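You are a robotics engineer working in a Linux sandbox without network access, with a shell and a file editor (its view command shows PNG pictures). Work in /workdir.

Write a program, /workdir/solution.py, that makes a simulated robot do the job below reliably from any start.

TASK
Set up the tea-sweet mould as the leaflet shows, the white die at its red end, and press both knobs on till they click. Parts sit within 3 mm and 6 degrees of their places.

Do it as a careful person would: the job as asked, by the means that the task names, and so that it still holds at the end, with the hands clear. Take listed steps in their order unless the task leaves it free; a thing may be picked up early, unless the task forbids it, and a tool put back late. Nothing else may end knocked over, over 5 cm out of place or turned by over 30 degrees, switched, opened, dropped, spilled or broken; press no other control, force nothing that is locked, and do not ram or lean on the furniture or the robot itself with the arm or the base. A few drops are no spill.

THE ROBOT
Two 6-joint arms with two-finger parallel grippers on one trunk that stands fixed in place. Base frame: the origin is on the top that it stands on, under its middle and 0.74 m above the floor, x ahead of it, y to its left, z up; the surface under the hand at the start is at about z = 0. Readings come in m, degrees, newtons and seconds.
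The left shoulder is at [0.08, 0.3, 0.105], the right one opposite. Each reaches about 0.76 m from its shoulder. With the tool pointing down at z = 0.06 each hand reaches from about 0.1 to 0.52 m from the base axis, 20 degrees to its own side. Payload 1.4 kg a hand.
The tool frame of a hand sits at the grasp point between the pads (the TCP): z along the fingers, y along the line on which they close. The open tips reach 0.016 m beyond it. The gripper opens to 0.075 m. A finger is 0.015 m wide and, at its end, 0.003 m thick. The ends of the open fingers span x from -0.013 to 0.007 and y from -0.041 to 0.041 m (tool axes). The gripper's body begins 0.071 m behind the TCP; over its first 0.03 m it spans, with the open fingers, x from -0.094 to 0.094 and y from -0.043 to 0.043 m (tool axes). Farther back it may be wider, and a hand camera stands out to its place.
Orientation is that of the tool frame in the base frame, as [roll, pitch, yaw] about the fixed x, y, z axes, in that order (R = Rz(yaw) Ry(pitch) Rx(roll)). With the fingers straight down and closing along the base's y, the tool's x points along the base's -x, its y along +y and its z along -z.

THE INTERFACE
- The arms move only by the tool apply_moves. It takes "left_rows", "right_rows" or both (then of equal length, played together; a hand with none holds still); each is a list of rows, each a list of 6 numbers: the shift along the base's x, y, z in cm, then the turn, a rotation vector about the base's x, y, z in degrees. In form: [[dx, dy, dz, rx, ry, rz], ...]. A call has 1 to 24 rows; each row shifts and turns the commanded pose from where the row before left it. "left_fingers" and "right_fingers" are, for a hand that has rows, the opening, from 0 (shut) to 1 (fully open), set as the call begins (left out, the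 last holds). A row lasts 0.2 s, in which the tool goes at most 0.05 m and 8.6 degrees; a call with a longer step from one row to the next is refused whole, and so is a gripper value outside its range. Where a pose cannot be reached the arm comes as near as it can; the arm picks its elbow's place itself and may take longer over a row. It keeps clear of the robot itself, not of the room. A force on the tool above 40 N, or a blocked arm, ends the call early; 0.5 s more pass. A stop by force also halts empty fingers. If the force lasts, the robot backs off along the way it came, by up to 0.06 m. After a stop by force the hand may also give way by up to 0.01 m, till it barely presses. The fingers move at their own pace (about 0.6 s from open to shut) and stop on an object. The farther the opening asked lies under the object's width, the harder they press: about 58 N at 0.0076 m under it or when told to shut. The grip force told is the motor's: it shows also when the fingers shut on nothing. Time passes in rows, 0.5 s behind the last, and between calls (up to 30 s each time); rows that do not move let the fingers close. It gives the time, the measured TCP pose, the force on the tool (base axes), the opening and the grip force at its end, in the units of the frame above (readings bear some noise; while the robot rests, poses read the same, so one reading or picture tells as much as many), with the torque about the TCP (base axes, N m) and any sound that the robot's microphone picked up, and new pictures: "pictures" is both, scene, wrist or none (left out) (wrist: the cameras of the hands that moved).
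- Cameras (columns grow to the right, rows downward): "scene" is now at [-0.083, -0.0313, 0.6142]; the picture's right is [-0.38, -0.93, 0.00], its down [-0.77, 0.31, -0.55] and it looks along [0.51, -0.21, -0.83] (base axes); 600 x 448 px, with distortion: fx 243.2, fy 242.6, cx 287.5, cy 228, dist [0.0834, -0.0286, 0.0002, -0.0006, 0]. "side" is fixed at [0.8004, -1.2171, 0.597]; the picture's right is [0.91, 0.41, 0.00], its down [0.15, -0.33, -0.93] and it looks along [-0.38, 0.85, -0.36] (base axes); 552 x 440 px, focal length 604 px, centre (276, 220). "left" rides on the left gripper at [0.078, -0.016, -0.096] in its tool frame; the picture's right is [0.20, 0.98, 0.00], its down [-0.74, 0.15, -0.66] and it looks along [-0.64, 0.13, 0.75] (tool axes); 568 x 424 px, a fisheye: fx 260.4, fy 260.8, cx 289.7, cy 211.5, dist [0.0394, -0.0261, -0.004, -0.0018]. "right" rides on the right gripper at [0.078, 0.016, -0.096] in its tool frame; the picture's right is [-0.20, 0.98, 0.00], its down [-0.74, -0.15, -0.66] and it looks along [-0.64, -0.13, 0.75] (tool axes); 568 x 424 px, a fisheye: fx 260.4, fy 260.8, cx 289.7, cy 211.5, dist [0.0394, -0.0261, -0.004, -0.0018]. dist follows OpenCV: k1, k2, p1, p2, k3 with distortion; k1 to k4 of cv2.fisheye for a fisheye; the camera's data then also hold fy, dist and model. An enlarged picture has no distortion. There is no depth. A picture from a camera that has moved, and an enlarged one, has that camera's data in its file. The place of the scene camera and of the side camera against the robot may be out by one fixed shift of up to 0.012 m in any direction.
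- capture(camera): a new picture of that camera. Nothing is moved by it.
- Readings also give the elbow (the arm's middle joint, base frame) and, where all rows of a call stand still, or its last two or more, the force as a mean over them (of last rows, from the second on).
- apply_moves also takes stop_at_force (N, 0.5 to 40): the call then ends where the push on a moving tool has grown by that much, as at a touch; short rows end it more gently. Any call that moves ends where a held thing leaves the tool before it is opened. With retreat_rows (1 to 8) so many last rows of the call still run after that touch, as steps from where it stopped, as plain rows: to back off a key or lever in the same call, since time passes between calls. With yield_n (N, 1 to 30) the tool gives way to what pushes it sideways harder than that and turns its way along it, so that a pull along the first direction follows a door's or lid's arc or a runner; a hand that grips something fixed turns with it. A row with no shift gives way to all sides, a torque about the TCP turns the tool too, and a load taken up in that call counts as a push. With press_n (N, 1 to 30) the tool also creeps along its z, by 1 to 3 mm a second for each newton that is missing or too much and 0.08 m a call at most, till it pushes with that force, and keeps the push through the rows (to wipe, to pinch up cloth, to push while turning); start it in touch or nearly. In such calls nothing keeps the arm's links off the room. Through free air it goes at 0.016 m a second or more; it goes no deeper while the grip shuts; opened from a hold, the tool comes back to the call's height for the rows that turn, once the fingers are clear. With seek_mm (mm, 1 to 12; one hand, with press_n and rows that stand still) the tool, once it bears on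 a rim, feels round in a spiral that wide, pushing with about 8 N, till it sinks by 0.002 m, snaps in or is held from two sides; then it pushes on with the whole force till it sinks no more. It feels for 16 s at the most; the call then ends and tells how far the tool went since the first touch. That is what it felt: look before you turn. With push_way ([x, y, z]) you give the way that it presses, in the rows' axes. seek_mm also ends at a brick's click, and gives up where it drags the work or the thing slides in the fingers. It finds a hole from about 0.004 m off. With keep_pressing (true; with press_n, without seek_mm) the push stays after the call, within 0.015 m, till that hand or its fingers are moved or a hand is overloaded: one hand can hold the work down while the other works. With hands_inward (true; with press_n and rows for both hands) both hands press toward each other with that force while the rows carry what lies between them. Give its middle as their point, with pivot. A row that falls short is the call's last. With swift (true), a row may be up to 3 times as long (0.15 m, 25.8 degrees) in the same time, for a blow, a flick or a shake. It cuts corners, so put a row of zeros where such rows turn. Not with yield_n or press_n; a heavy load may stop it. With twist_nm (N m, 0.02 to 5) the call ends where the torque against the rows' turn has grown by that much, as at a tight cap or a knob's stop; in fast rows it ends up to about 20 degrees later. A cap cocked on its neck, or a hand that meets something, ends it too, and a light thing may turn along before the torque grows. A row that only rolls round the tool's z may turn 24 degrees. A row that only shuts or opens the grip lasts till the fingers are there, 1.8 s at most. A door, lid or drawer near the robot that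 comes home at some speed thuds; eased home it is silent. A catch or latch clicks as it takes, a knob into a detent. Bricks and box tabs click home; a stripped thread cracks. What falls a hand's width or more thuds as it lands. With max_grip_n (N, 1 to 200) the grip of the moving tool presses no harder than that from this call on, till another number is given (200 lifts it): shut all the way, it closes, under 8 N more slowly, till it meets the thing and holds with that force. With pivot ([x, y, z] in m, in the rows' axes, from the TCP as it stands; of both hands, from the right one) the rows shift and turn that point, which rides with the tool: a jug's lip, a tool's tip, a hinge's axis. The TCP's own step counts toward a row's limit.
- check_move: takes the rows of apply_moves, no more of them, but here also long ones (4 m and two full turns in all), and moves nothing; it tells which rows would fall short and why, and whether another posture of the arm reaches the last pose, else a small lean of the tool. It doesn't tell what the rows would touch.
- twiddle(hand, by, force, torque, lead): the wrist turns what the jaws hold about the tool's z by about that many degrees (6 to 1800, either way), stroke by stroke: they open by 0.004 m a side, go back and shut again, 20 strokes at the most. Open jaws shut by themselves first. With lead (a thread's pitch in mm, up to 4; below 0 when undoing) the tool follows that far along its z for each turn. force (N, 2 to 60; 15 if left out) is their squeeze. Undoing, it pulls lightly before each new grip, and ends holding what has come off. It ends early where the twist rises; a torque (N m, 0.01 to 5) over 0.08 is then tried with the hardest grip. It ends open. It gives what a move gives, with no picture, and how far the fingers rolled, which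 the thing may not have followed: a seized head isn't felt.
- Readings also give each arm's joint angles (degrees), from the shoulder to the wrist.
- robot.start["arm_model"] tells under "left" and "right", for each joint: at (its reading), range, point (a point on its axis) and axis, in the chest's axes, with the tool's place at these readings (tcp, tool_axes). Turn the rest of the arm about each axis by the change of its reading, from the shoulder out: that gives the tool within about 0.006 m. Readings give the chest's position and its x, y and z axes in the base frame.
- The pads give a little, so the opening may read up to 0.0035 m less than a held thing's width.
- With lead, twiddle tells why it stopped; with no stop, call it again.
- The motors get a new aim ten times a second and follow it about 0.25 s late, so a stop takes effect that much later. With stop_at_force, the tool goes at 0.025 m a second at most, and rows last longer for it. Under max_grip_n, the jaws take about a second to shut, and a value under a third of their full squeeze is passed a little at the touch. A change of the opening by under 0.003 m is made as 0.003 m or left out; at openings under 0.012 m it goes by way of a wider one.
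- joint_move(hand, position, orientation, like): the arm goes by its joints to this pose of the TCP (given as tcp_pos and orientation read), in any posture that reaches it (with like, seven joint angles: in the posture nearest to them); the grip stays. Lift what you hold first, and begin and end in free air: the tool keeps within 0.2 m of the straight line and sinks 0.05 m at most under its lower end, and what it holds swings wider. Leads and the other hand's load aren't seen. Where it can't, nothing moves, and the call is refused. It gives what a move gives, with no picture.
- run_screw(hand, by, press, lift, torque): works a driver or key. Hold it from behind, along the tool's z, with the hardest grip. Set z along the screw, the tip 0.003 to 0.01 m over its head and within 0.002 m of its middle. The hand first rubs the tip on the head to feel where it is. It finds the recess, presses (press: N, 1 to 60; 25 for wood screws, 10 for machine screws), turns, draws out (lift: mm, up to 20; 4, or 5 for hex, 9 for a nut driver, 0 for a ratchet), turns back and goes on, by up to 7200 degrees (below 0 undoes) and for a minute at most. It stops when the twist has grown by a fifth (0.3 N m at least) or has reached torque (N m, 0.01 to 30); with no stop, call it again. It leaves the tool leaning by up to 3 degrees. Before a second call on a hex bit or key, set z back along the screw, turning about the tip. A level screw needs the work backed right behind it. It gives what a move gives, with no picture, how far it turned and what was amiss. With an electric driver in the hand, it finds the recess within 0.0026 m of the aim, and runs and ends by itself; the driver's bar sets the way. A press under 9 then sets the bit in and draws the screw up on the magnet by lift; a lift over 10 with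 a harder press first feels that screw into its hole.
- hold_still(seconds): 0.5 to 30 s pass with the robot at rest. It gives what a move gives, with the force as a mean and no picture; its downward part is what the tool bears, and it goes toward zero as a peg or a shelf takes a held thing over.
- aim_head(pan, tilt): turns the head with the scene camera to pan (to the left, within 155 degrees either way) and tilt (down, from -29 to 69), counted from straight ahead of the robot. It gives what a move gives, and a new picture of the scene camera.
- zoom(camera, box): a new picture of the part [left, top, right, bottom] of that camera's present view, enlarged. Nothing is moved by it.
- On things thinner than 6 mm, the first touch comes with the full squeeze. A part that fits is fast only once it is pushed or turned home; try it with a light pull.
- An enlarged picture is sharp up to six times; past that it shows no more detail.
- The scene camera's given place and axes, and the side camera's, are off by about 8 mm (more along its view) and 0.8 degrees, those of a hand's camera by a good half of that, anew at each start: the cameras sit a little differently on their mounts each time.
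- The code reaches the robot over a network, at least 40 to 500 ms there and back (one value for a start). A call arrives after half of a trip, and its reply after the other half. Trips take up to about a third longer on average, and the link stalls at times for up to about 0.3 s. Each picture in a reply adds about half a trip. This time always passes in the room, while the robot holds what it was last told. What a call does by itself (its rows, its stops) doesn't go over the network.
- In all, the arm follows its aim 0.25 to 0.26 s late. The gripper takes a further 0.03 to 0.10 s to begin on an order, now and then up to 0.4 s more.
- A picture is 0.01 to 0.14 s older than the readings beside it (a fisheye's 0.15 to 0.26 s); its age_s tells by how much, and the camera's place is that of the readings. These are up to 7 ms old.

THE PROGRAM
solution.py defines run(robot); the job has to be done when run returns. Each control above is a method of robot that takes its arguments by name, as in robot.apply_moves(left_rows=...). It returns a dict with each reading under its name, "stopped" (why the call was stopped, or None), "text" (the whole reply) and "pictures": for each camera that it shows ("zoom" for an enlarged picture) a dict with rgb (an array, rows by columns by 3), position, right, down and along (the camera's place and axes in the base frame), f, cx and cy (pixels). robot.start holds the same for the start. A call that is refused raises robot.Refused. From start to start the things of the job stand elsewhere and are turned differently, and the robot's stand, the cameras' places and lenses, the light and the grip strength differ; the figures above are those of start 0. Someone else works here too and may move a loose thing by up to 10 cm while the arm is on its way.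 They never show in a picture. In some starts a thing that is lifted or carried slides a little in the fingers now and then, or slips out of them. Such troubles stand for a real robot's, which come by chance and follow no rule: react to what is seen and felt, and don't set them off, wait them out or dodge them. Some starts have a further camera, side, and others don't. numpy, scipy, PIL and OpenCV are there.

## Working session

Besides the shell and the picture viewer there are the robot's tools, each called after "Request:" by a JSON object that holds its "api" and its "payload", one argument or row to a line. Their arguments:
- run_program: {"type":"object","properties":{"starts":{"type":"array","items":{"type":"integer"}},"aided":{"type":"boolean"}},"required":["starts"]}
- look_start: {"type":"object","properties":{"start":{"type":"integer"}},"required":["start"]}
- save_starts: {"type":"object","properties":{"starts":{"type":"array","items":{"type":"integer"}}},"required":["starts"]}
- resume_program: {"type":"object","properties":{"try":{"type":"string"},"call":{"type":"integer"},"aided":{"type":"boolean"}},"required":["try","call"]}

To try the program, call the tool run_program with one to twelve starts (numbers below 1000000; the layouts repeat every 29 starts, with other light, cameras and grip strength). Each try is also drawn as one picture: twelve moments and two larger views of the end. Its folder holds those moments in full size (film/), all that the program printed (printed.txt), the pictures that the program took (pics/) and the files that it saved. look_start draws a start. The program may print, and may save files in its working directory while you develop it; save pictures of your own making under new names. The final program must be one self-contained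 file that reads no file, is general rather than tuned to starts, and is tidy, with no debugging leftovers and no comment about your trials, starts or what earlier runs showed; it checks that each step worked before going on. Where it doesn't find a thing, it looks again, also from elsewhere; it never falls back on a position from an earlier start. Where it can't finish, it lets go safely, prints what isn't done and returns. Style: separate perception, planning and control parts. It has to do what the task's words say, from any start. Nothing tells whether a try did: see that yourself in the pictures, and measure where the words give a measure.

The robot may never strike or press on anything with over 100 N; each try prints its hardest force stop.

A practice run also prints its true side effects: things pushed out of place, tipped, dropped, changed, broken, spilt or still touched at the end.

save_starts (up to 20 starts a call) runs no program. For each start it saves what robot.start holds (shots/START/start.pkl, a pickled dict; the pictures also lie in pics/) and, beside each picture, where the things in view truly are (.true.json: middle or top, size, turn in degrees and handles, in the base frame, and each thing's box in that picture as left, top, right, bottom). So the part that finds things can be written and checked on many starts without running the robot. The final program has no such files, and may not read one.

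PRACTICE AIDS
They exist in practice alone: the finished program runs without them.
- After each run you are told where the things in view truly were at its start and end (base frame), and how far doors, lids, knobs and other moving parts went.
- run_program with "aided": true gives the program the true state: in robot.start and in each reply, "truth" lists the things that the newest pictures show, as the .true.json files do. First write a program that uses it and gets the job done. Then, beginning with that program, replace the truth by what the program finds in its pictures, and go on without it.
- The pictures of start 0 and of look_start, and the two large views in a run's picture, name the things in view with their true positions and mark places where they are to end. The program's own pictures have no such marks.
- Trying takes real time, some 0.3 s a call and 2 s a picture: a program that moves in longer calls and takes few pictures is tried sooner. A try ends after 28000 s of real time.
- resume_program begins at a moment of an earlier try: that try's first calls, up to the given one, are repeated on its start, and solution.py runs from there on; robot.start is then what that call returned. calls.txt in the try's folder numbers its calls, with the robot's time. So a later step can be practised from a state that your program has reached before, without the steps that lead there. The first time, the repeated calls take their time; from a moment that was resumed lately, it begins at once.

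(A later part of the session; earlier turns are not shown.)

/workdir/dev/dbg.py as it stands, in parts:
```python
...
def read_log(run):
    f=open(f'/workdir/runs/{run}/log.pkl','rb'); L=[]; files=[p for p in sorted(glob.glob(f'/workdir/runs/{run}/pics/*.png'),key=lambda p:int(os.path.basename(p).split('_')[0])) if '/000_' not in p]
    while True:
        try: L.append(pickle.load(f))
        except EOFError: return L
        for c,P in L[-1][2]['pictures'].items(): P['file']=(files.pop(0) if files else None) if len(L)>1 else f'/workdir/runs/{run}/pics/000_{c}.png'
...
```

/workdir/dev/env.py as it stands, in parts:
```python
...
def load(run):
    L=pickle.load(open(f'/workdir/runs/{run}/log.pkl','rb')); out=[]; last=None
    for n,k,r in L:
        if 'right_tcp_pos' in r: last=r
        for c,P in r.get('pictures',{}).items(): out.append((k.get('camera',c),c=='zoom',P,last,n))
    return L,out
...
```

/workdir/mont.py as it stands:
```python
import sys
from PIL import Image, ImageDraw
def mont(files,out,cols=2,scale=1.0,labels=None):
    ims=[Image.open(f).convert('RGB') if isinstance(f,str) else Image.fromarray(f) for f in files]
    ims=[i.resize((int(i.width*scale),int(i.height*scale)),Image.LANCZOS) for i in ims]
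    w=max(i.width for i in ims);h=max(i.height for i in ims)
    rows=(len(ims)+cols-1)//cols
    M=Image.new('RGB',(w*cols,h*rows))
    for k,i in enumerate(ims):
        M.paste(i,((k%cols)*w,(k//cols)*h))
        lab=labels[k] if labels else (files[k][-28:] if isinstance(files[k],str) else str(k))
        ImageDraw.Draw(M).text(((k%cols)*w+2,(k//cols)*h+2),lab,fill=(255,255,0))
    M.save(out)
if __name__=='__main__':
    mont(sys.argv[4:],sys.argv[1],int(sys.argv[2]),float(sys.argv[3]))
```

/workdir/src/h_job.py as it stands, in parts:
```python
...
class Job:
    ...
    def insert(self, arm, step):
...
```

```bash
cd /workdir; cat runs/051_start390/dbg.txt | head -60; echo ------; cat runs/051_start381/dbg.txt | head -80; ls runs/051_start390 runs/051_start390/dbg runs/051_start381/dbg; cat runs/051_start390/printed.txt | tail -20
```

```text
[13 29s] reply: None ['right hand out of reach, approached as far as the arm can: row 8 (row 8: joint 1, 6 at its end (1 is at the shoulder); short by 0.008 m and 5.0 degrees)'] ['right hand out of reach, approached as far as the arm can', 'truth']
[14 30s] reply: None ['right hand out of reach, approached as far as the arm can: row 1 (row 1: joint 1, 6 at its end (1 is at the shoulder); short by 0.016 m and 6.0 degrees)'] ['right hand out of reach, approached as far as the arm can', 'truth']
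[16 32s] reply: None ['right hand out of reach, approached as far as the arm can: row 1 (row 1: joint 1, 6 at its end (1 is at the shoulder); short by 0.013 m and 3.0 degrees)'] ['right hand out of reach, approached as far as the arm can', 'truth']
[17 33s] reply: None ['right hand out of reach, approached as far as the arm can: row 1 (row 1: joint 1, 6 at its end (1 is at the shoulder); short by 0.015 m and 6.0 degrees)'] ['right hand out of reach, approached as far as the arm can', 'truth']
[18 34s] reply: None ['right hand out of reach, approached as far as the arm can: row 1 (row 1: joint 1, 6 at its end (1 is at the shoulder); short by 0.017 m and 6.0 degrees)'] ['right hand out of reach, approached as far as the arm can', 'truth']
[20 36s] reply: None ['right hand out of reach, approached as far as the arm can: row 1 (row 1: joint 1, 6 at its end (1 is at the shoulder); short by 0.008 m and 2.0 degrees)'] ['right hand out of reach, approached as far as the arm can', 'truth']
[21 38s] reply: None ['right hand out of reach, approached as far as the arm can: row 1 (row 1: joint 1, 6 at its end (1 is at the shoulder); short by 0.019 m and 3.0 degrees)'] ['right hand out of reach, approached as far as the arm can', 'truth']
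[22 39s] reply: None ['right hand out of reach, approached as far as the arm can: row 2 (row 2: joint 1 at its end (1 is at the shoulder); short by 0.021 m and 4.0 degrees)'] ['right hand out of reach, approached as far as the arm can', 'truth']
[22 39s] MISHAP: Mishap('the mould and its leaflet are not in sight')
[34 66s] reply: None ['right hand out of reach, approached as far as the arm can: row 21 (row 21: joint 6 at its end (1 is at the shoulder); short by 0.015 m and 6.0 degrees)'] ['right hand out of reach, approached as far as the arm can', 'truth']
[35 67s] reply: None ['right hand out of reach, approached as far as the arm can: row 1 (row 1: joint 6 at its end (1 is at the shoulder); short by 0.008 m and 3.0 degrees)'] ['right hand out of reach, approached as far as the arm can', 'truth']
[36 69s] reply: None ['right hand out of reach, approached as far as the arm can: row 2 (row 2: joint 6 at its end (1 is at the shoulder); short by 0.008 m and 3.0 degrees)'] ['right hand out of reach, approached as far as the arm can', 'truth']
[38 71s] reply: None ['right hand out of reach, approached as far as the arm can: row 1 (row 1: joint 6 at its end (1 is at the shoulder); short by 0.012 m and 2.0 degrees)'] ['right hand out of reach, approached as far as the arm can', 'truth']
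[39 72s] reply: None ['right hand out of reach, approached as far as the arm can: row 1 (row 1: joint 6 at its end (1 is at the shoulder); short by 0.015 m and 6.0 degrees)'] ['right hand out of reach, approached as far as the arm can', 'truth']
[40 73s] reply: None ['right hand out of reach, approached as far as the arm can: row 1 (row 1: joint 6 at its end (1 is at the shoulder); short by 0.017 m and 6.0 degrees)'] ['right hand out of reach, approached as far as the arm can', 'truth']
[42 75s] reply: None ["right hand out of reach, approached as far as the arm can: row 3 (row 3: the arm can't take that pose from this posture; short by 0.015 m and 5.0 degrees)"] ['right hand out of reach, approached as far as the arm can', 'truth']
[43 77s] reply: None ['right hand out of reach, approached as far as the arm can: row 1 (row 1: joint 1 at its end (1 is at the shoulder); short by 0.01 m and 2.0 degrees)'] ['right hand out of reach, approached as far as the arm can', 'truth']
[44 78s] reply: None ['right hand out of reach, approached as far as the arm can: row 1 (row 1: joint 1 at its end (1 is at the shoulder); short by 0.019 m and 4.0 degrees)'] ['right hand out of reach, approached as far as the arm can', 'truth']
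[44 78s] MISHAP: Mishap('the mould and its leaflet are not in sight')
[57 108s] reply: None ['right hand out of reach, approached as far as the arm can: row 8 (row 8: joint 1, 6 at its end (1 is at the shoulder); short by 0.008 m and 5.0 degrees)'] ['right hand out of reach, approached as far as the arm can', 'truth']
[58 109s] reply: None ['right hand out of reach, approached as far as the arm can: row 1 (row 1: joint 1, 6 at its end (1 is at the shoulder); short by 0.017 m and 6.0 degrees)'] ['right hand out of reach, approached as far as the arm can', 'truth']
[60 111s] reply: None ['right hand out of reach, approached as far as the arm can: row 1 (row 1: joint 1, 6 at its end (1 is at the shoulder); short by 0.013 m and 3.0 degrees)'] ['right hand out of reach, approached as far as the arm can', 'truth']
[61 112s] reply: None ['right hand out of reach, approached as far as the arm can: row 1 (row 1: joint 1, 6 at its end (1 is at the shoulder); short by 0.015 m and 6.0 degrees)'] ['right hand out of reach, approached as far as the arm can', 'truth']
[62 114s] reply: None ['right hand out of reach, approached as far as the arm can: row 1 (row 1: joint 1, 6 at its end (1 is at the shoulder); short by 0.018 m and 6.0 degrees)'] ['right hand out of reach, approached as far as the arm can', 'truth']
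[64 115s] reply: None ['right hand out of reach, approached as far as the arm can: row 1 (row 1: joint 1, 6 at its end (1 is at the shoulder); short by 0.008 m and 2.0 degrees)'] ['right hand out of reach, approached as far as the arm can', 'truth']
[65 117s] reply: None ['right hand out of reach, approached as far as the arm can: row 1 (row 1: joint 1, 6 at its end (1 is at the shoulder); short by 0.019 m and 3.0 degrees)'] ['right hand out of reach, approached as far as the arm can', 'truth']
[66 118s] reply: None ['right hand out of reach, approached as far as the arm can: row 1 (row 1: joint 1 at its end (1 is at the shoulder); short by 0.01 m and 2.0 degrees)'] ['right hand out of reach, approached as far as the arm can', 'truth']
[66 118s] MISHAP: Mishap('the mould and its leaflet are not in sight')
[79 147s] reply: None ['right hand out of reach, approached as far as the arm can: row 8 (row 8: joint 1, 6 at its end (1 is at the shoulder); short by 0.008 m and 5.0 degrees)'] ['right hand out of reach, approached as far as the arm can', 'truth']
[80 148s] reply: None ['right hand out of reach, approached as far as the arm can: row 1 (row 1: joint 1, 6 at its end (1 is at the shoulder); short by 0.015 m and 6.0 degrees)'] ['right hand out of reach, approached as far as the arm can', 'truth']
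[82 150s] reply: None ['right hand out of reach, approached as far as the arm can: row 1 (row 1: joint 1, 6 at its end (1 is at the shoulder); short by 0.012 m and 3.0 degrees)'] ['right hand out of reach, approached as far as the arm can', 'truth']
[83 152s] reply: None ['right hand out of reach, approached as far as the arm can: row 1 (row 1: joint 1, 6 at its end (1 is at the shoulder); short by 0.016 m and 6.0 degrees)'] ['right hand out of reach, approached as far as the arm can', 'truth']
[84 153s] reply: None ['right hand out of reach, approached as far as the arm can: row 1 (row 1: joint 1, 6 at its end (1 is at the shoulder); short by 0.019 m and 6.0 degrees)'] ['right hand out of reach, approached as far as the arm can', 'truth']
[86 155s] reply: None ['right hand out of reach, approached as far as the arm can: row 1 (row 1: joint 1, 6 at its end (1 is at the shoulder); short by 0.007 m and 2.0 degrees)'] ['right hand out of reach, approached as far as the arm can', 'truth']
[87 156s] reply: None ['right hand out of reach, approached as far as the arm can: row 1 (row 1: joint 1, 6 at its end (1 is at the shoulder); short by 0.019 m and 3.0 degrees)'] ['right hand out of reach, approached as far as the arm can', 'truth']
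[88 157s] reply: None ['right hand out of reach, approached as far as the arm can: row 1 (row 1: joint 1 at its end (1 is at the shoulder); short by 0.011 m and 2.0 degrees)'] ['right hand out of reach, approached as far as the arm can', 'truth']
[88 157s] MISHAP: Mishap('the mould and its leaflet are not in sight')
[100 180s] reply: None ["right hand out of reach, approached as far as the arm can: row 6 (row 6: the arm can't take that pose from this posture; short by 0.008 m and 2.0 degrees)"] ['right hand out of reach, approached as far as the arm can', 'truth']
[101 184s] reply: None ['right hand out of reach, approached as far as the arm can: row 8 (row 8: joint 1 at its end (1 is at the shoulder); short by 0.004 m and 2.0 degrees)'] ['right hand out of reach, approached as far as the arm can', 'truth']
[102 185s] reply: None ['right hand out of reach, approached as far as the arm can: row 1 (row 1: joint 1 at its end (1 is at the shoulder); short by 0.017 m and 6.0 degrees)'] ['right hand out of reach, approached as far as the arm can', 'truth']
[103 185s] mould: 221 272 [1.2169651e-06, 2.0847197] [ 215.96 -101.78   -5.05] [ 0.    0.   -5.05 -8.08  3.46  0.24]
[103 185s] leaflet: []
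[104 187s] reply: None ['right hand out of reach, approached as far as the arm can: row 1 (row 1: joint 1 at its end (1 is at the shoulder); short by 0.012 m and 2.0 degrees)'] ['right hand out of reach, approached as far as the arm can', 'truth']
[105 189s] reply: stopped in row 3 (right hand): the arm was blocked; the commanded pose is now the measured one ['right hand out of reach, approached as far as the arm can: row 2 (row 2: joint 1 at its end (1 is at the shoulder); short by 0.016 m and 6.0 degrees)', 'stops so far: 1', 'stopped in row 3 (right hand): the arm was blocked; the commanded pose is now the measured one'] ['right hand out of reach, approached as far as the arm can', 'stops so far', 'truth']
[105 189s] MISHAP: Mishap('the right arm was stopped: stopped in row 3 (right hand): the arm was blocked; the commanded pose is now the measured one')
[106 191s] reply: None ['stops so far: 1'] ['stops so far', 'truth']
[107 192s] reply: None ['stops so far: 1'] ['stops so far', 'truth']
[114 206s] reply: None ['stops so far: 1'] ['stops so far', 'truth']
[115 208s] reply: None ['stops so far: 1'] ['stops so far', 'truth']
[117 214s] reply: None ['right hand out of reach, approached as far as the arm can: row 24 (row 24: joint 6 at its end (1 is at the shoulder); short by 0.007 m and 3.0 degrees)', 'stops so far: 1'] ['right hand out of reach, approached as far as the arm can', 'stops so far', 'truth']
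[118 217s] reply: None ['right hand out of reach, approached as far as the arm can: row 9 (row 9: joint 1, 6 at its end (1 is at the shoulder); short by 0.014 m and 8.0 degrees)', 'stops so far: 1'] ['right hand out of reach, approached as far as the arm can', 'stops so far', 'truth']
[119 218s] reply: None ['right hand out of reach, approached as far as the arm can: row 1 (row 1: joint 1, 6 at its end (1 is at the shoulder); short by 0.017 m and 6.0 degrees)', 'stops so far: 1'] ['right hand out of reach, approached as far as the arm can', 'stops so far', 'truth']
[121 220s] reply: None ['right hand out of reach, approached as far as the arm can: row 1 (row 1: joint 1, 6 at its end (1 is at the shoulder); short by 0.013 m and 2.0 degrees)', 'stops so far: 1'] ['right hand out of reach, approached as far as the arm can', 'stops so far', 'truth']
[122 221s] reply: None ['right hand out of reach, approached as far as the arm can: row 1 (row 1: joint 1, 6 at its end (1 is at the shoulder); short by 0.015 m and 6.0 degrees)', 'stops so far: 1'] ['right hand out of reach, approached as far as the arm can', 'stops so far', 'truth']
[123 222s] reply: None ['right hand out of reach, approached as far as the arm can: row 1 (row 1: joint 1, 6 at its end (1 is at the shoulder); short by 0.018 m and 6.0 degrees)', 'stops so far: 1'] ['right hand out of reach, approached as far as the arm can', 'stops so far', 'truth']
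[125 224s] reply: None ['right hand out of reach, approached as far as the arm can: row 1 (row 1: joint 1, 6 at its end (1 is at the shoulder); short by 0.008 m and 2.0 degrees)', 'stops so far: 1'] ['right hand out of reach, approached as far as the arm can', 'stops so far', 'truth']
[126 226s] reply: None ['right hand out of reach, approached as far as the arm can: row 1 (row 1: joint 1, 6 at its end (1 is at the shoulder); short by 0.018 m and 3.0 degrees)', 'stops so far: 1'] ['right hand out of reach, approached as far as the arm can', 'stops so far', 'truth']
[127 228s] reply: None ['right hand out of reach, approached as far as the arm can: row 6 (row 6: joint 4 at its end (1 is at the shoulder); short by 0.018 m and 4.0 degrees)', 'stops so far: 1'] ['right hand out of reach, approached as far as the arm can', 'stops so far', 'truth']
[127 228s] MISHAP: Mishap('the mould and its leaflet are not in sight')
[128 232s] reply: None ['stops so far: 1'] ['stops so far', 'truth']
------
[11 14s] mould: 224 392 [1.2580428, 14.967853] [ 269.23 -135.81   25.74] [ 0.    0.   25.74 -0.06  6.45  0.  ]
[11 14s] leaflet: [0.58, 0.41, 0.36, 0.41]
[11 14s] fixtures: [ 281.36 -170.54] -46.87 [318.58   6.38   0.  ] -46.84
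[13 24s] reply: None ['right hand out of reach, approached as far as the arm can: row 6 (row 6: joint 6 at its end (1 is at the shoulder); short by 0.017 m and 4.0 degrees)'] ['right hand out of reach, approached as far as the arm can', 'truth']
[14 25s] reply: None ['right hand out of reach, approached as far as the arm can: row 4 (row 4: joint 4, 6 at its end (1 is at the shoulder); short by 0.013 m and 2.0 degrees)'] ['right hand out of reach, approached as far as the arm can', 'truth']
[15 25s] calibration: 0 0 [-0.  0. -0.  0.  0.  0.]
[16 28s] reply: None ['right hand out of reach, approached as far as the arm can: row 7 (row 7: the arm is stretched; short by 0.018 m and 3.0 degrees)'] ['right hand out of reach, approached as far as the arm can', 'truth']
[17 28s] reply: None ['right hand out of reach, approached as far as the arm can: row 1 (row 1: the arm is stretched; short by 0.023 m and 5.0 degrees)'] ['right hand out of reach, approached as far as the arm can', 'truth']
[18 31s] reply: None ['right hand out of reach, approached as far as the arm can: row 8 (row 8: joint 1 at its end (1 is at the shoulder); short by 0.031 m and 6.0 degrees)'] ['right hand out of reach, approached as far as the arm can', 'truth']
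[19 31s] calibration: 0 0 [-0.  0. -0.  0.  0.  0.]
[20 33s] reply: None ['right hand out of reach, approached as far as the arm can: row 8 (row 8: the arm is stretched; short by 0.021 m and 5.0 degrees)'] ['right hand out of reach, approached as far as the arm can', 'truth']
[21 36s] reply: None ['right hand out of reach, approached as far as the arm can: row 10 (row 10: joint 2 at its end (1 is at the shoulder); short by 0.027 m and 6.0 degrees)'] ['right hand out of reach, approached as far as the arm can', 'truth']
< truncated lines 74-88 >
...  0.  0.]
[37 49s] reply: None ['right hand out of reach, approached as far as the arm can: row 2 (row 2: joint 1 at its end (1 is at the shoulder); short by 0.028 m and 6.0 degrees)'] ['right hand out of reach, approached as far as the arm can', 'truth']
[38 51s] reply: None ['right hand out of reach, approached as far as the arm can: row 7 (row 7: joint 2 at its end (1 is at the shoulder); short by 0.004 m and 2.0 degrees)'] ['right hand out of reach, approached as far as the arm can', 'truth']
[39 52s] reply: None ['right hand out of reach, approached as far as the arm can: row 1 (row 1: joint 2 at its end (1 is at the shoulder); short by 0.027 m and 6.0 degrees)'] ['right hand out of reach, approached as far as the arm can', 'truth']
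[40 52s] calibration: 0 0 [-0.  0.  0.  0.  0.  0.]
[41 54s] reply: None ['right hand out of reach, approached as far as the arm can: row 3 (row 3: the arm is stretched; short by 0.021 m and 4.0 degrees)'] ['right hand out of reach, approached as far as the arm can', 'truth']
[42 54s] reply: None ['right hand out of reach, approached as far as the arm can: row 1 (row 1: the arm is stretched; short by 0.022 m and 5.0 degrees)'] ['right hand out of reach, approached as far as the arm can', 'truth']
[43 55s] reply: None ['right hand out of reach, approached as far as the arm can: row 2 (row 2: joint 2 at its end (1 is at the shoulder); short by 0.011 m and 3.0 degrees)'] ['right hand out of reach, approached as far as the arm can', 'truth']
[44 56s] reply: None ['right hand out of reach, approached as far as the arm can: row 3 (row 3: joint 1 at its end (1 is at the shoulder); short by 0.006 m and 3.0 degrees)'] ['right hand out of reach, approached as far as the arm can', 'truth']
[45 56s] calibration: 0 0 [-0.  0.  0.  0.  0.  0.]
[46 58s] reply: None ['right hand out of reach, approached as far as the arm can: row 1 (row 1: joint 1 at its end (1 is at the shoulder); short by 0.012 m and 3.0 degrees)'] ['right hand out of reach, approached as far as the arm can', 'truth']
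[47 58s] reply: None ['right hand out of reach, approached as far as the arm can: row 1 (row 1: joint 1 at its end (1 is at the shoulder); short by 0.018 m and 6.0 degrees)'] ['right hand out of reach, approached as far as the arm can', 'truth']
[48 62s] reply: None ['right hand out of reach, approached as far as the arm can: row 15 (row 15: joint 1, 2 at its end (1 is at the shoulder); short by 0.01 m and 3.0 degrees)'] ['right hand out of reach, approached as far as the arm can', 'truth']
[49 63s] reply: None ['right hand out of reach, approached as far as the arm can: row 1 (row 1: joint 1, 2 at its end (1 is at the shoulder); short by 0.03 m and 6.0 degrees)'] ['right hand out of reach, approached as far as the arm can', 'truth']
[50 63s] reply: None ['right hand out of reach, approached as far as the arm can: row 1 (row 1: joint 1, 2 at its end (1 is at the shoulder); short by 0.006 m and 6.0 degrees)'] ['right hand out of reach, approached as far as the arm can', 'truth']
[51 64s] reply: None ['right hand out of reach, approached as far as the arm can: row 1 (row 1: joint 1, 2 at its end (1 is at the shoulder); short by 0.001 m and 3.0 degrees)'] ['right hand out of reach, approached as far as the arm can', 'truth']
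[52 64s] calibration: 0 0 [ 0. -0. -0.  0.  0.  0.]
[53 66s] reply: None ['right hand out of reach, approached as far as the arm can: row 3 (row 3: joint 1 at its end (1 is at the shoulder); short by 0.013 m and 3.0 degrees)'] ['right hand out of reach, approached as far as the arm can', 'truth']
[54 67s] reply: None ['right hand out of reach, approached as far as the arm can: row 3 (row 3: joint 1 at its end (1 is at the shoulder); short by 0.013 m and 6.0 degrees)'] ['right hand out of reach, approached as far as the arm can', 'truth']
[55 68s] reply: None ['right hand out of reach, approached as far as the arm can: row 1 (row 1: joint 1 at its end (1 is at the shoulder); short by 0.022 m and 6.0 degrees)'] ['right hand out of reach, approached as far as the arm can', 'truth']
[56 68s] calibration: 0 0 [-0. -0. -0.  0.  0.  0.]
[56 68s] calibrated: 0 1 [ 0.    0.05  0.3  -3.01 -0.35 -6.59] [-3.52 -1.36  1.13  0.01  0.    0.08] [ 281.36 -170.54] -46.87
[56 68s] MISHAP: Mishap("the right hand's camera does not find the mould")
[57 69s] reply: None ['right hand out of reach, approached as far as the arm can: row 1 (row 1: joint 1 at its end (1 is at the shoulder); short by 0.003 m and 1.0 degrees)'] ['right hand out of reach, approached as far as the arm can', 'truth']
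[58 70s] reply: None ['right hand out of reach, approached as far as the arm can: row 1 (row 1: joint 1 at its end (1 is at the shoulder); short by 0.012 m and 6.0 degrees)'] ['right hand out of reach, approached as far as the arm can', 'truth']
[59 70s] reply: None ['right hand out of reach, approached as far as the arm can: row 1 (row 1: joint 1 at its end (1 is at the shoulder); short by 0.012 m and 3.0 degrees)'] ['right hand out of reach, approached as far as the arm can', 'truth']
[67 76s] reply: None ['right hand out of reach, approached as far as the arm can: row 1 (row 1: joint 1 at its end (1 is at the shoulder); short by 0.008 m and 1.0 degrees)'] ['right hand out of reach, approached as far as the arm can', 'truth']
[70 78s] reply: None ['right hand out of reach, approached as far as the arm can: row 1 (row 1: joint 1 at its end (1 is at the shoulder); short by 0.011 m and 3.0 degrees)'] ['right hand out of reach, approached as far as the arm can', 'truth']
[71 79s] reply: None ['right hand out of reach, approached as far as the arm can: row 2 (row 2: the arm is stretched; short by 0.005 m and 2.0 degrees)'] ['right hand out of reach, approached as far as the arm can', 'truth']
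[72 81s] reply: None ['right hand out of reach, approached as far as the arm can: row 7 (row 7: joint 2, 4 at its end (1 is at the shoulder); short by 0.016 m and 5.0 degrees)'] ['right hand out of reach, approached as far as the arm can', 'truth']
[74 82s] reply: None ['right hand out of reach, approached as far as the arm can: row 4 (row 4: joint 1 at its end (1 is at the shoulder); short by 0.009 m and 2.0 degrees)'] ['right hand out of reach, approached as far as the arm can', 'truth']
[75 83s] reply: None ['right hand out of reach, approached as far as the arm can: row 1 (row 1: joint 1 at its end (1 is at the shoulder); short by 0.014 m and 6.0 degrees)'] ['right hand out of reach, approached as far as the arm can', 'truth']
[78 86s] reply: None ['right hand out of reach, approached as far as the arm can: row 2 (row 2: joint 1 at its end (1 is at the shoulder); short by 0.021 m and 6.0 degrees)'] ['right hand out of reach, approached as far as the arm can', 'truth']
[79 87s] reply: None ['right hand out of reach, approached as far as the arm can: row 1 (row 1: joint 1 at its end (1 is at the shoulder); short by 0.017 m and 3.0 degrees)'] ['right hand out of reach, approached as far as the arm can', 'truth']
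[80 88s] reply: None ['right hand out of reach, approached as far as the arm can: row 1 (row 1: joint 1, 4 at its end (1 is at the shoulder); short by 0.01 m and 2.0 degrees)'] ['right hand out of reach, approached as far as the arm can', 'truth']
[80 88s] MISHAP: Mishap('the mould and its leaflet are not in sight')
[87 93s] reply: None ['right hand out of reach, approached as far as the arm can: row 2 (row 2: joint 1 at its end (1 is at the shoulder); short by 0.027 m and 4.0 degrees)'] ['right hand out of reach, approached as far as the arm can', 'truth']
[90 96s] reply: None ['right hand out of reach, approached as far as the arm can: row 2 (row 2: joint 1 at its end (1 is at the shoulder); short by 0.027 m and 6.0 degrees)'] ['right hand out of reach, approached as far as the arm can', 'truth']
[91 96s] reply: None ['right hand out of reach, approached as far as the arm can: row 1 (row 1: joint 1 at its end (1 is at the shoulder); short by 0.013 m and 6.0 degrees)'] ['right hand out of reach, approached as far as the arm can', 'truth']
[92 97s] reply: None ['right hand out of reach, approached as far as the arm can: row 2 (row 2: joint 1 at its end (1 is at the shoulder); short by 0.017 m and 6.0 degrees)'] ['right hand out of reach, approached as far as the arm can', 'truth']
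[94 98s] reply: None ['right hand out of reach, approached as far as the arm can: row 1 (row 1: joint 1 at its end (1 is at the shoulder); short by 0.013 m and 2.0 degrees)'] ['right hand out of reach, approached as far as the arm can', 'truth']
[95 99s] reply: None ['right hand out of reach, approached as far as the arm can: row 1 (row 1: joint 1 at its end (1 is at the shoulder); short by 0.015 m and 6.0 degrees)'] ['right hand out of reach, approached as far as the arm can', 'truth']
[96 100s] reply: None ['right hand out of reach, approached as far as the arm can: row 2 (row 2: joint 1, 4 at its end (1 is at the shoulder); short by 0.006 m and 2.0 degrees)'] ['right hand out of reach, approached as far as the arm can', 'truth']
[98 102s] reply: stopped in row 4 (right hand): the arm was blocked; the commanded pose is now the measured one ['right hand out of reach, approached as far as the arm can: row 3 (row 3: joint 1 at its end (1 is at the shoulder); short by 0.009 m and 3.0 degrees)', 'stops so far: 1', 'stopped in row 4 (right hand): the arm was blocked; the commanded pose is now the measured one'] ['right hand out of reach, approached as far as the arm can', 'stops so far', 'truth']
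[98 102s] MISHAP: Mishap('the right arm was stopped: stopped in row 4 (right hand): the arm was blocked; the commanded pose is now the measured one')
[99 103s] reply: stopped in row 6 (right hand): the arm was blocked; the commanded pose is now the measured one ['stops so far: 2', 'stopped in row 6 (right hand): the arm was blocked; the commanded pose is now the measured one'] ['stops so far', 'truth']
[99 103s] MISHAP: Mishap('the right arm was stopped: stopped in row 6 (right hand): the arm was blocked; the commanded pose is now the measured one')
[100 105s] reply: stopped in row 6 (right hand): the arm was blocked; the commanded pose is now the measured one ['right hand out of reach, approached as far as the arm can: row 6 (row 6: joint 4 at its end (1 is at the shoulder); short by 0.011 m and 2.0 degrees)', 'stops so far: 3', 'stopped in row 6 (right hand): the arm was blocked; the commanded pose is now the measured one'] ['right hand out of reach, approached as far as the arm can', 'stops so far', 'truth']
[100 105s] MISHAP: Mishap('the right arm was stopped: stopped in row 6 (right hand): the arm was blocked; the commanded pose is now the measured one')
[101 106s] reply: None ['right hand out of reach, approached as far as the arm can: row 5 (row 5: joint 4 at its end (1 is at the shoulder); short by 0.019 m and 4.0 degrees)', 'stops so far: 3'] ['right hand out of reach, approached as far as the arm can', 'stops so far', 'truth']
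[102 108s] reply: None ['right hand out of reach, approached as far as the arm can: row 2 (row 2: joint 3, 6 at its end (1 is at the shoulder); short by 0.01 m and 4.0 degrees)', 'stops so far: 3'] ['right hand out of reach, approached as far as the arm can', 'stops so far', 'truth']
[110 113s] reply: None ['right hand out of reach, approached as far as the arm can: row 2 (row 2: joint 6 at its end (1 is at the shoulder); short by 0.011 m and 1.0 degrees)', 'stops so far: 3'] ['right hand out of reach, approached as far as the arm can', 'stops so far', 'truth']
[111 114s] reply: None ['stops so far: 3'] ['stops so far', 'truth']
[113 115s] reply: None ['right hand out of reach, approached as far as the arm can: row 1 (row 1: joint 6 at its end (1 is at the shoulder); short by 0.011 m and 3.0 degrees)', 'stops so far: 3'] ['right hand out of reach, approached as far as the arm can', 'stops so far', 'truth']
runs/051_start381/dbg:
011_fixtures.jpg
011_mould.jpg
015_calibration.jpg
019_calibration.jpg
023_calibration.jpg
027_calibration.jpg
031_calibration.jpg
036_calibration.jpg
040_calibration.jpg
045_calibration.jpg
052_calibration.jpg
056_calibration.jpg

runs/051_start390:
calls.txt
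dbg
dbg.txt
film
film.png
log.pkl
pics
printed.txt
solution.py

runs/051_start390/dbg:
103_mould.jpg
Trouble: the mould and its leaflet are not in sight
Trouble: the mould and its leaflet are not in sight
Trouble: the right arm was stopped: stopped in row 3 (right hand): the arm was blocked; the commanded pose is now the measured one
Trouble: the mould and its leaflet are not in sight
Trouble: OpenCV(4.12.0) /io/opencv/modules/imgproc/src/convhull.cpp:143: error: (-215:Assertion failed) total >= 0 && (depth == CV_32F || depth == CV_32S) in function 'convexHull'

BUG error("OpenCV(4.12.0) /io/opencv/modules/imgproc/src/convhull.cpp:143: error: (-215:Assertion failed) total >= 0 && (depth == CV_32F || depth == CV_32S) in function 'convexHull'\n")
Trouble: OpenCV(4.12.0) /io/opencv/modules/imgproc/src/convhull.cpp:143: error: (-215:Assertion failed) total >= 0 && (depth == CV_32F || depth == CV_32S) in function 'convexHull'

BUG error("OpenCV(4.12.0) /io/opencv/modules/imgproc/src/convhull.cpp:143: error: (-215:Assertion failed) total >= 0 && (depth == CV_32F || depth == CV_32S) in function 'convexHull'\n")
Trouble: matmul: Input operand 0 does not have enough dimensions (has 0, gufunc core with signature (n?,k),(k,m?)->(n?,m?) requires 1)
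BUG ValueError('matmul: Input operand 0 does not have enough dimensions (has 0, gufunc core with signature (n?,k),(k,m?)->(n?,m?) requires 1)')
Trouble: matmul: Input operand 0 does not have enough dimensions (has 0, gufunc core with signature (n?,k),(k,m?)->(n?,m?) requires 1)
BUG ValueError('matmul: Input operand 0 does not have enough dimensions (has 0, gufunc core with signature (n?,k),(k,m?)->(n?,m?) requires 1)')
Trouble: matmul: Input operand 0 does not have enough dimensions (has 0, gufunc core with signature (n?,k),(k,m?)->(n?,m?) requires 1)
BUG ValueError('matmul: Input operand 0 does not have enough dimensions (has 0, gufunc core with signature (n?,k),(k,m?)->(n?,m?) requires 1)')
Trouble: matmul: Input operand 0 does not have enough dimensions (has 0, gufunc core with signature (n?,k),(k,m?)->(n?,m?) requires 1)
BUG ValueError('matmul: Input operand 0 does not have enough dimensions (has 0, gufunc core with signature (n?,k),(k,m?)->(n?,m?) requires 1)')
TRUTH stick 205.4, stick 178.5, six-hole 120.4, knob 99.1, knob 181.4, white 170.4, yellow 281.2, green 271.7, pink 303.4, blue 502.5, black 440.6
Not done: rest stick at the red end, rest stick at the plain end, white die, yellow die, green die, pink die, blue die, black die, six-hole board, knob at the red end, knob at the plain end
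```

```bash
cd /workdir; cat src/g_arm.py src/b_kinematics.py; grep -n "PERCHES" -B3 -A3 src/f_planner.py; grep -n "def parking" -A22 src/f_planner.py
```

```text
# =====================================================================================================
# Control: one arm
# =====================================================================================================

class Arm:
    """Moves one arm to true poses, and keeps its readings. A move that is stopped raises a Mishap."""

    ROWS = 24
    SHAKE = np.radians((0.8, 1.1, -1.0, 0.8, 0.9, 0.9))
    STIFFNESS = np.array((80, 80, 80, 10, 10, 10))      # N m per radian

    def __init__(self, robot, hand):
        self.robot, self.hand = robot, hand
        self.model = ArmModel(robot.start, hand)
        self.take(robot.start)
        self.command = self.model.read_pose(robot.start)
        self.adrift = True          # the robot's aim may differ from `command`
        self.bias = np.zeros(6)     # what the joints sag
        self.load = None
        self.snapped = False        # whether the load was heard to snap on, and not to pop off since

    def take(self, reply):
        self.reply = reply
        self.q = self.model.kinematics.inverse(self.model.read_pose(reply))
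        self.opening = reply[self.hand + "_gripper_width"]

    @property
    def tool(self):
        return self.model.tool(self.q)

    @property
    def held(self):
        return self.tool @ inv(self.load.hold)

    def grips(self, kind, askew=12 * MM):
        return -4.2 * MM < self.opening - kind.width < 1.8 * MM + askew and self.reply[self.hand + "_gripper_force"] > 10

    def accept(self, reply):
        self.take(reply)
        heard = str(reply.get("heard"))
        self.snapped = heard.rfind("snap") > heard.rfind("pop") or self.snapped and "pop" not in heard
        dbg_reply(self, reply) #DBG
        self.adrift |= "out of reach" in reply["text"]
        if reply["stopped"]:
            self.command, self.adrift = self.model.read_pose(reply), True
            raise Mishap(f"the {self.hand} arm was stopped: {reply['stopped']}")

    def call(self, rows, **options):
        self.accept(self.robot.apply_moves(**{self.hand + "_rows": np.asarray(rows, float).tolist()}, **options))

    def swing(self, q):
        """Lets the robot find its own way to a posture, in free air. Tells whether it found one."""
        T = self.model.kinematics.forward(q)
        try:
            reply = self.robot.joint_move(hand=self.hand, position=T[:3, 3].tolist(), orientation=to_euler(T).tolist(),
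                                          like=np.degrees(np.insert(q, 2, 0)).tolist())
        except self.robot.Refused:
            return False
        self.command, self.adrift = T, False
        self.accept(reply)
        return True

    def realign(self):
        """Makes the robot's aim agree with `command` again. Where the robot refuses that, it is left for later."""
        if self.adrift:
            self.swing(self.model.kinematics.inverse(self.command))

    def play(self, postures):
        """Commands one posture per row; a step that is too long for a row gets several."""
        poses, rows = [self.command, *map(self.model.kinematics.forward, postures)], []
        for A, B in zip(poses, poses[1:]):
            shift, turn = (B - A)[:3, 3] * 100, np.degrees(rotvec(B @ inv(A)))
            count = int(max(np.linalg.norm(shift) / 4.5, np.linalg.norm(turn) / 8)) + 1
            rows += [np.r_[shift, turn] / count] * count
        self.command = poses[-1]
        for i in range(0, len(rows), self.ROWS):
            self.call(rows[i:i + self.ROWS])

    def follow(self, path, pace=0.028):
        """Goes along a path of postures, at most `pace` metres a row. It slows down at the end, as the arm would swing on."""
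        path = np.array(between([self.model.kinematics.inverse(self.command), *(q + self.bias for q in path)], 3 * DEG))
        poses = [self.model.kinematics.forward(q) for q in path]
        lengths = [max(gap(a, b), angle_between(a, b) * 0.25, 1e-9) for a, b in zip(poses, poses[1:])]
        run = np.r_[0, np.cumsum(lengths)]
        speeds = np.r_[0.5, np.ones(max(int(np.ceil(run[-1] / pace - 1.9)), 0)), 0.7, 0.45, 0.2, 0.05]
        marks = np.cumsum(speeds) / speeds.sum() * run[-1]
        self.play([*np.stack([np.interp(marks, run, joint) for joint in path.T], -1), path[-1], path[-1]])

    def straight(self, T, pace=0.012):
        """Goes to a true tool pose in a straight line."""
        start = self.tool
        turn, shift = rotvec(T @ inv(start)), T[:3, 3] - start[:3, 3]
        shares = np.linspace(0, 1, int(np.linalg.norm(shift) / 0.01) + 2)[1:]
        self.follow([self.model.nearest_joints(pose(rot(turn * s) @ start[:3, :3], start[:3, 3] + shift * s))
                     for s in shares], pace)

    def plumb(self, T, height, step=1.3 * MM, linger=4, shake=(0.8, 0.5)):
        """Goes along the vertical through the tool pose T to this height above it, and gives the height reached.

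        The joints are shaken a little on the way, which frees them from their friction.
        """
        start = self.tool[2, 3] - T[2, 3]
        heights = np.r_[np.linspace(start, height, int(abs(height - start) / step) + 2)[1:], [height] * linger]
        postures = [self.model.nearest_joints(shifted(T, UP * z)) + self.bias for z in heights]
        sizes = np.linspace(*shake, len(heights)) * (-1) ** np.arange(len(heights))
        self.play([q + self.SHAKE * size for q, size in zip(postures, sizes)] + postures[-1:] * 2)
        return self.tool[2, 3] - T[2, 3]

    def settle(self, T, tolerance, tries=2):
        """Comes to rest within `tolerance` of a true tool pose in free air, from above."""
        self.realign()
        goal, over = self.model.nearest_joints(T), shifted(T, UP * max(self.tool[2, 3] - T[2, 3], 0))
        if not alike(self.tool, over, 8 * MM, 3 * DEG):
            self.straight(over)
        for _ in range(tries):
            self.plumb(T, 0.0, 5 * MM, 15, (1.0, 0.2))
            dbg("settle", [], [], (self.tool[:3, 3] - T[:3, 3]) * 1000, np.degrees(self.q - goal), np.degrees(self.bias)) #DBG
            if not alike(self.tool, self.model.tool(goal), 12 * MM, 3 * DEG):
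                self.bias, self.adrift = np.zeros(6), True
                raise Mishap(f"something holds the {self.hand} hand back")
            self.bias = np.clip(self.bias + 0.4 * (goal - self.q), -1.5 * DEG, 1.5 * DEG)
            if gap(self.tool, T) < tolerance:
                break

    def relax(self):
        """Stops pushing on whatever the hand touches."""
        self.play([self.q + self.bias] * 2)

    def grip(self, opening):
        self.call(np.zeros((4, 6)), **{self.hand + "_fingers": float(np.clip(opening / MAX_OPENING, 0, 1))})

    def pushing(self, q, point, force):
        """The aim past the posture q with which the soft joints push this point of the tool down with this force."""
        heights = np.array([apply(self.model.tool(q + step), point)[2] for step in np.vstack([np.zeros(6), np.eye(6) * 1e-4])])
        return q + self.bias + (heights[0] - heights[1:]) / 1e-4 * force / self.STIFFNESS

    def press(self, point, force):
        """Pushes straight down at this point for a moment."""
        q, point = self.q, apply(inv(self.tool), point)
        shares = np.r_[np.linspace(0, 1, 9)[1:], np.ones(5), np.linspace(1, 0, 6)[1:], 0, 0]
        self.play([self.pushing(q, point, force * share) for share in shares[:13]]) #DBG
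        dbg("press", [], [], force, self.reply[self.hand + "_contact_force"], self.reply.get("heard"), untwist(inv(self.model.tool(q)) @ self.tool) * S6); shares = shares[13:] #DBG
        self.play([self.pushing(q, point, force * share) for share in shares])

    def stroke(self, T, point, way, force):
        """Goes through these shifts from the tool pose T, while it pushes this point of the tool down."""
        ramp = np.linspace(0, force, 7)
        stages = [(way[0], push) for push in ramp] + [(shift, force) for shift in between(way, 5 * MM)]
        stages += [(way[-1], push) for push in ramp[::-1]]
        self.play([self.pushing(self.model.nearest_joints(shifted(T, shift)), point, push) for shift, push in stages])
# =====================================================================================================
# The arm model
# =====================================================================================================

LEAST_BEND = 16 * DEG       # of the elbow
STEADY_BEND = 34 * DEG      # with a straighter elbow, the hand is not quite where it is read to be


class Kinematics:
    """One arm: a yaw joint, three parallel pitch joints, a sideways wrist joint and a roll joint."""

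    JOINTS = [0, 1, 3, 4, 5, 6]

    def __init__(self, model, chest):
        self.at = np.radians(model["at"])[self.JOINTS]
        self.limits = np.radians(model["range"])[self.JOINTS]
        self.points = apply(chest, np.array(model["point"])[self.JOINTS])
        self.axes = unit(np.array(model["axis"])[self.JOINTS] @ chest[:3, :3].T)
        self.tool = chest @ pose(rot(rotvec(np.array(model["tool_axes"]).T)), model["tcp"])
        self.foot = self.points[0] * (1, 1, 0)
        self.out = unit(np.cross(self.axes[1], UP))
        # The wrist point is where the last two axes cross.
        wrist = self.points[5] + self.axes[5] * ((self.points[4] - self.points[5]) @ self.axes[5])
        self.wrist_in_tool = apply(inv(self.tool), wrist)
        chain = [self._in_plane(p - self.foot, self.out) for p in (*self.points[1:4], wrist)]
        self.shoulder = chain[0]
        self.links = np.diff(chain)
        self.straight = self.at[2] - np.angle(self.links[1] / self.links[0])
        self.limits[2, 0] = self.straight + 12 * DEG

    @staticmethod
    def _in_plane(v, out):
        """A vector of the arm's plane as a complex number whose angle grows with the pitch joints."""
        return complex(v[2], v @ out)

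    def forward(self, q):
        T = np.eye(4)
        for axis, point, turn in zip(self.axes, self.points, q - self.at):
            R = rot(axis * turn)
            T = T @ pose(R, point - R @ point)
        return T @ self.tool

    def inverse(self, T, bend=0.0):
        """The elbow-up joint angles for a tool pose, or for the nearest that leaves the elbow bent by `bend`."""
        wrist = apply(T, self.wrist_in_tool) - self.foot
        out = unit(wrist * (1, 1, 0))
        swing = np.arctan2(np.cross(self.out, out)[2], self.out @ out)
        R = rot(-UP * swing) @ T[:3, :3] @ self.tool[:3, :3].T
        pitch_axis, side_axis, roll_axis = self.axes[3:]
        roll_now = R @ roll_axis
        side = np.arcsin(np.clip(roll_now @ pitch_axis, -1, 1)) - np.arcsin(roll_axis @ pitch_axis)
        side *= np.sign(np.cross(side_axis, roll_axis) @ pitch_axis)
        pitch = np.angle(self._in_plane(roll_now, self.out) / self._in_plane(roll_axis, self.out))
        roll = rotvec(rot(-side_axis * side) @ rot(-pitch_axis * pitch) @ R) @ roll_axis
        span = self._in_plane(wrist, out) - self.links[2] * np.exp(1j * pitch) - self.shoulder
        upper, fore = abs(self.links[:2])
        span *= min(1, abs(upper + fore * np.exp(1j * bend)) / abs(span))
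        cosine = (abs(span) ** 2 + upper ** 2 - fore ** 2) / (2 * upper * abs(span))
        elbow = span / abs(span) * upper * np.exp(-1j * np.arccos(np.clip(cosine, -1, 1)))
        first, second = np.angle(elbow / self.links[0]), np.angle((span - elbow) / self.links[1])
        return wrap(self.at + (swing * self.axes[0][2], first, second - first, pitch - second, side, roll))

    def slack(self, q):
        """How far each joint is from its nearer limit."""
        return np.minimum(q - self.limits[:, 0], self.limits[:, 1] - q)


class ArmModel:
    """Where a hand and its camera truly are for given readings: each joint reads off by a fixed angle
    and droops under the arm's weight, and the arm and its camera sit a little off their given places."""

    def __init__(self, start, hand):
        self.hand = hand
        self.kinematics = Kinematics(start["arm_model"][hand], pose(np.array(start["chest axes"]).T, start["chest position"]))
        self.given_mount = inv(self.read_pose(start)) @ camera_pose(start["pictures"][hand])
        self.offsets = np.zeros(6)
        self.mount_error = np.eye(4)
        self.stand = np.eye(4)

    def read_pose(self, reply):
        return pose(from_euler(reply[self.hand + "_orientation"]), reply[self.hand + "_tcp_pos"])

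    @property
    def foot(self):
        return apply(self.stand, self.kinematics.foot) * (1, 1, 0)

    def errors(self, q):
        upper_arm, hand = np.sin(q[1]), np.sin(q[1:4].sum())
        return self.offsets + np.radians((0, 0.6 * upper_arm + 0.13 * hand, 0.13 * hand, 0.7 * hand, 0.7 * np.cos(q[4]), 0))

    def tool(self, q):
        return self.stand @ self.kinematics.forward(q + self.errors(q))

    def camera(self, q):
        return self.tool(q) @ self.given_mount @ self.mount_error

    def joints(self, T, bend=0.0):
        q = self.kinematics.inverse(inv(self.stand) @ T, bend)
        return q - self.errors(q - self.offsets)

    def nearest_joints(self, T, bend=LEAST_BEND):
        return np.clip(self.joints(T, bend), *(self.kinematics.limits + (DEG, -DEG)).T)

    def bend(self, q):
        return q[2] - self.kinematics.straight
4-
5-TRAVEL_HEIGHT = 0.105       # of the lowest point of the hand and its load
6-DRAWN_IN = np.radians(((5, 100, 68, 90), (-15, 110, 80, 90)))      # an arm's middle joints, to swing past things
7:PERCHES = np.radians([(pan, -45, 75, 80, 60, 60) for pan in (15, 60, -45)])    # the right arm's joints, to look over the table
8-STROKE_RANGE = 0.765        # how far from an arm's foot a stick can be under its fingertip
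9-ARM_FOOT = Cylinder((45, 0), (45, 130))
10-ARM_PLATE = Box((60, 200, 90))
473:    def parking(arm):
474-        foot = arm.model.foot
475-        side = np.sign(foot[1])
476-        return arm.model.joints(pose(hand_attitude(side * 70 * DEG), foot + (0.09, side * 0.25, 0.15)))
477-
478-
479-def between(postures, step):
480-    """The postures, with more between them so that no joint moves farther than `step` at a time."""
481-    path = [postures[0]]
482-    for a, b in zip(postures, postures[1:]):
483-        path += list(np.linspace(a, b, int(np.ceil(abs(b - a).max() / step)) + 1)[1:])
484-    return path
```

```bash
cd /workdir; cat > /tmp/j.py <<'E'
import pickle,sys,numpy as np
L=pickle.load(open(f'runs/{sys.argv[1]}/log.pkl','rb'))
print(type(L), len(L))
for i,e in enumerate(L[:int(sys.argv[2])]):
    try:
        name,kw,r=e
    except Exception as x:
        print(type(e), e if not isinstance(e,(tuple,list,dict)) else len(e)); continue
    if isinstance(r,dict):
        print(i,name,{k:(len(v) if 'rows' in k else v) for k,v in kw.items()}, r.get('right_joint angles'), r.get('right_tcp_pos'))
E
python /tmp/j.py 051_start390 26; cat dev/dbg.py | head -60
```

```text
<class 'tuple'> 3
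<class 'str'> start
<class 'dict'> 0
<class 'dict'> 25
"""Development hooks: log, overlays, record and replay."""
import sys,os,pickle,time,json,glob,numpy as np,cv2
np.set_printoptions(linewidth=220,suppress=True,precision=2,legacy='1.25')
S6=np.array([1e3]*3+[180/np.pi]*3)
STATE={'n':0,'t':0,'k':0,'out':'dbg','pe':None,'save':True}
class Rec:
    def __init__(s,robot):
        s._r=robot; s.Refused=robot.Refused; s.start=robot.start; dbg_start(s); s.f=open('log.pkl','wb'); s._put('start',{},s.start)
    def _put(s,n,k,r):
        r=dict(r); r['pictures']={c:{a:b for a,b in P.items() if a!='rgb'} for c,P in r.get('pictures',{}).items()}
        pickle.dump((n,k,r),s.f); s.f.flush()
    def __getattr__(s,n):
        f=getattr(s._r,n)
        def g(**k):
            STATE['n']+=1
            try: r=f(**k)
            except s.Refused as e:
                s._put(n,k,{'refused':str(e)}); print('REFUSED',n,e); raise
            STATE['t']=r.get('t',STATE['t']); s._put(n,k,r); return r
        return g
def read_log(run):
    f=open(f'/workdir/runs/{run}/log.pkl','rb'); L=[]; files=[p for p in sorted(glob.glob(f'/workdir/runs/{run}/pics/*.png'),key=lambda p:int(os.path.basename(p).split('_')[0])) if '/000_' not in p]
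    while True:
        try: L.append(pickle.load(f))
        except EOFError: return L
        for c,P in L[-1][2]['pictures'].items(): P['file']=(files.pop(0) if files else None) if len(L)>1 else f'/workdir/runs/{run}/pics/000_{c}.png'
def with_rgb(run,i,r):
    r=dict(r); r['pictures']={c:dict(P,rgb=cv2.imread(P['file'])[...,::-1].copy()) for c,P in r.get('pictures',{}).items()}; return r
class End(BaseException): pass
class Replay:
    class Refused(Exception): pass
    def __init__(s,run): s.run=run; s.L=read_log(run); s.i=0; s.start=with_rgb(run,0,s.L[0][2]); STATE['n']=0; STATE['k']=0
    def __getattr__(s,n):
        def g(**k):
            j=s.i+1
            while j<len(s.L) and s.L[j][0]=='apply_moves' and n!='apply_moves': j+=1
            if j>=len(s.L): raise End()
            if n=='apply_moves' and s.L[j][0]!=n: return s.last
            if s.L[j][0]!=n: print('diverged',n,s.L[j][0]); raise End()
            s.i=STATE['n']=j; r=s.L[j][2]
            if 'refused' in r: raise s.Refused(r['refused'])
            if 't' in r: s.last=r
            return with_rgb(s.run,j,r)
        return g
def dbg_wrap(robot): return robot if isinstance(robot,Replay) else Rec(robot)
def dbg(tag,views,items,*args,unhide=False):
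    print(f"[{STATE['n']} {STATE['t']:.0f}s] {tag}:",*[round(a,2) if isinstance(a,float) else a for a in args],flush=True,file=out())
    if not views or not STATE['save']: return
    pe=sys._getframe(1).f_globals['project_edges']; ims=[]
    for v in views:
        im=np.clip(v.image-4,0,255); im=np.where((v.hidden>0)[...,None],im*.85+[18,0,18],im).astype(np.uint8); h=v.hidden
        if unhide: v.hidden=v.blind
        for shape,T in items:
            for q in pe(v,T,shape)[1]: cv2.circle(im,tuple((q*8).round().astype(int).tolist()),5,(0,255,255),-1,cv2.LINE_AA,3)
        v.hidden=h; ims.append(im)
    H=max(i.shape[0] for i in ims); ims=[np.pad(i,((0,H-i.shape[0]),(0,600-i.shape[1]),(0,0))) for i in ims]
    im=np.hstack(ims) if len(ims)<6 else np.vstack([np.hstack(ims[:3]),np.hstack(ims[3:6])])
    os.makedirs(STATE['out'],exist_ok=True); cv2.imwrite(f"{STATE['out']}/{STATE['n']:03d}_{tag.replace(' ','_')}.jpg",im[...,::-1],[1,92])

def out():
```

```bash
cd /workdir; cat > /tmp/j.py <<'E'
import sys,numpy as np
sys.path.insert(0,'/workdir')
from dbg import read_log
L=read_log(sys.argv[1])
m=L[0][2]['arm_model']['right']; print(np.array(m['range']))
for i,(name,kw,r) in enumerate(L[:int(sys.argv[2])]):
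    print(i,name,{k:(len(v) if 'rows' in k else np.round(v,2) if not isinstance(v,str) else v) for k,v in kw.items()}, r.get('right_joint angles'), r.get('right_tcp_pos'))
E
PYTHONPATH=dev python /tmp/j.py 051_start390 24;  PYTHONPATH=dev python /tmp/j.py 051_start381 16 | tail -16; python mont.py v/m.png 2 1 runs/051_start381/dbg/011_mould.jpg runs/051_start381/dbg/011_fixtures.jpg
```

```text
Traceback (most recent call last):
  File "/tmp/j.py", line 3, in <module>
    from dbg import read_log
  File "/workdir/dev/dbg.py", line 2, in <module>
    import sys,os,pickle,time,json,glob,numpy as np,cv2
ModuleNotFoundError: No module named 'cv2'
Traceback (most recent call last):
  File "/tmp/j.py", line 3, in <module>
    from dbg import read_log
  File "/workdir/dev/dbg.py", line 2, in <module>
    import sys,os,pickle,time,json,glob,numpy as np,cv2
ModuleNotFoundError: No module named 'cv2'
```

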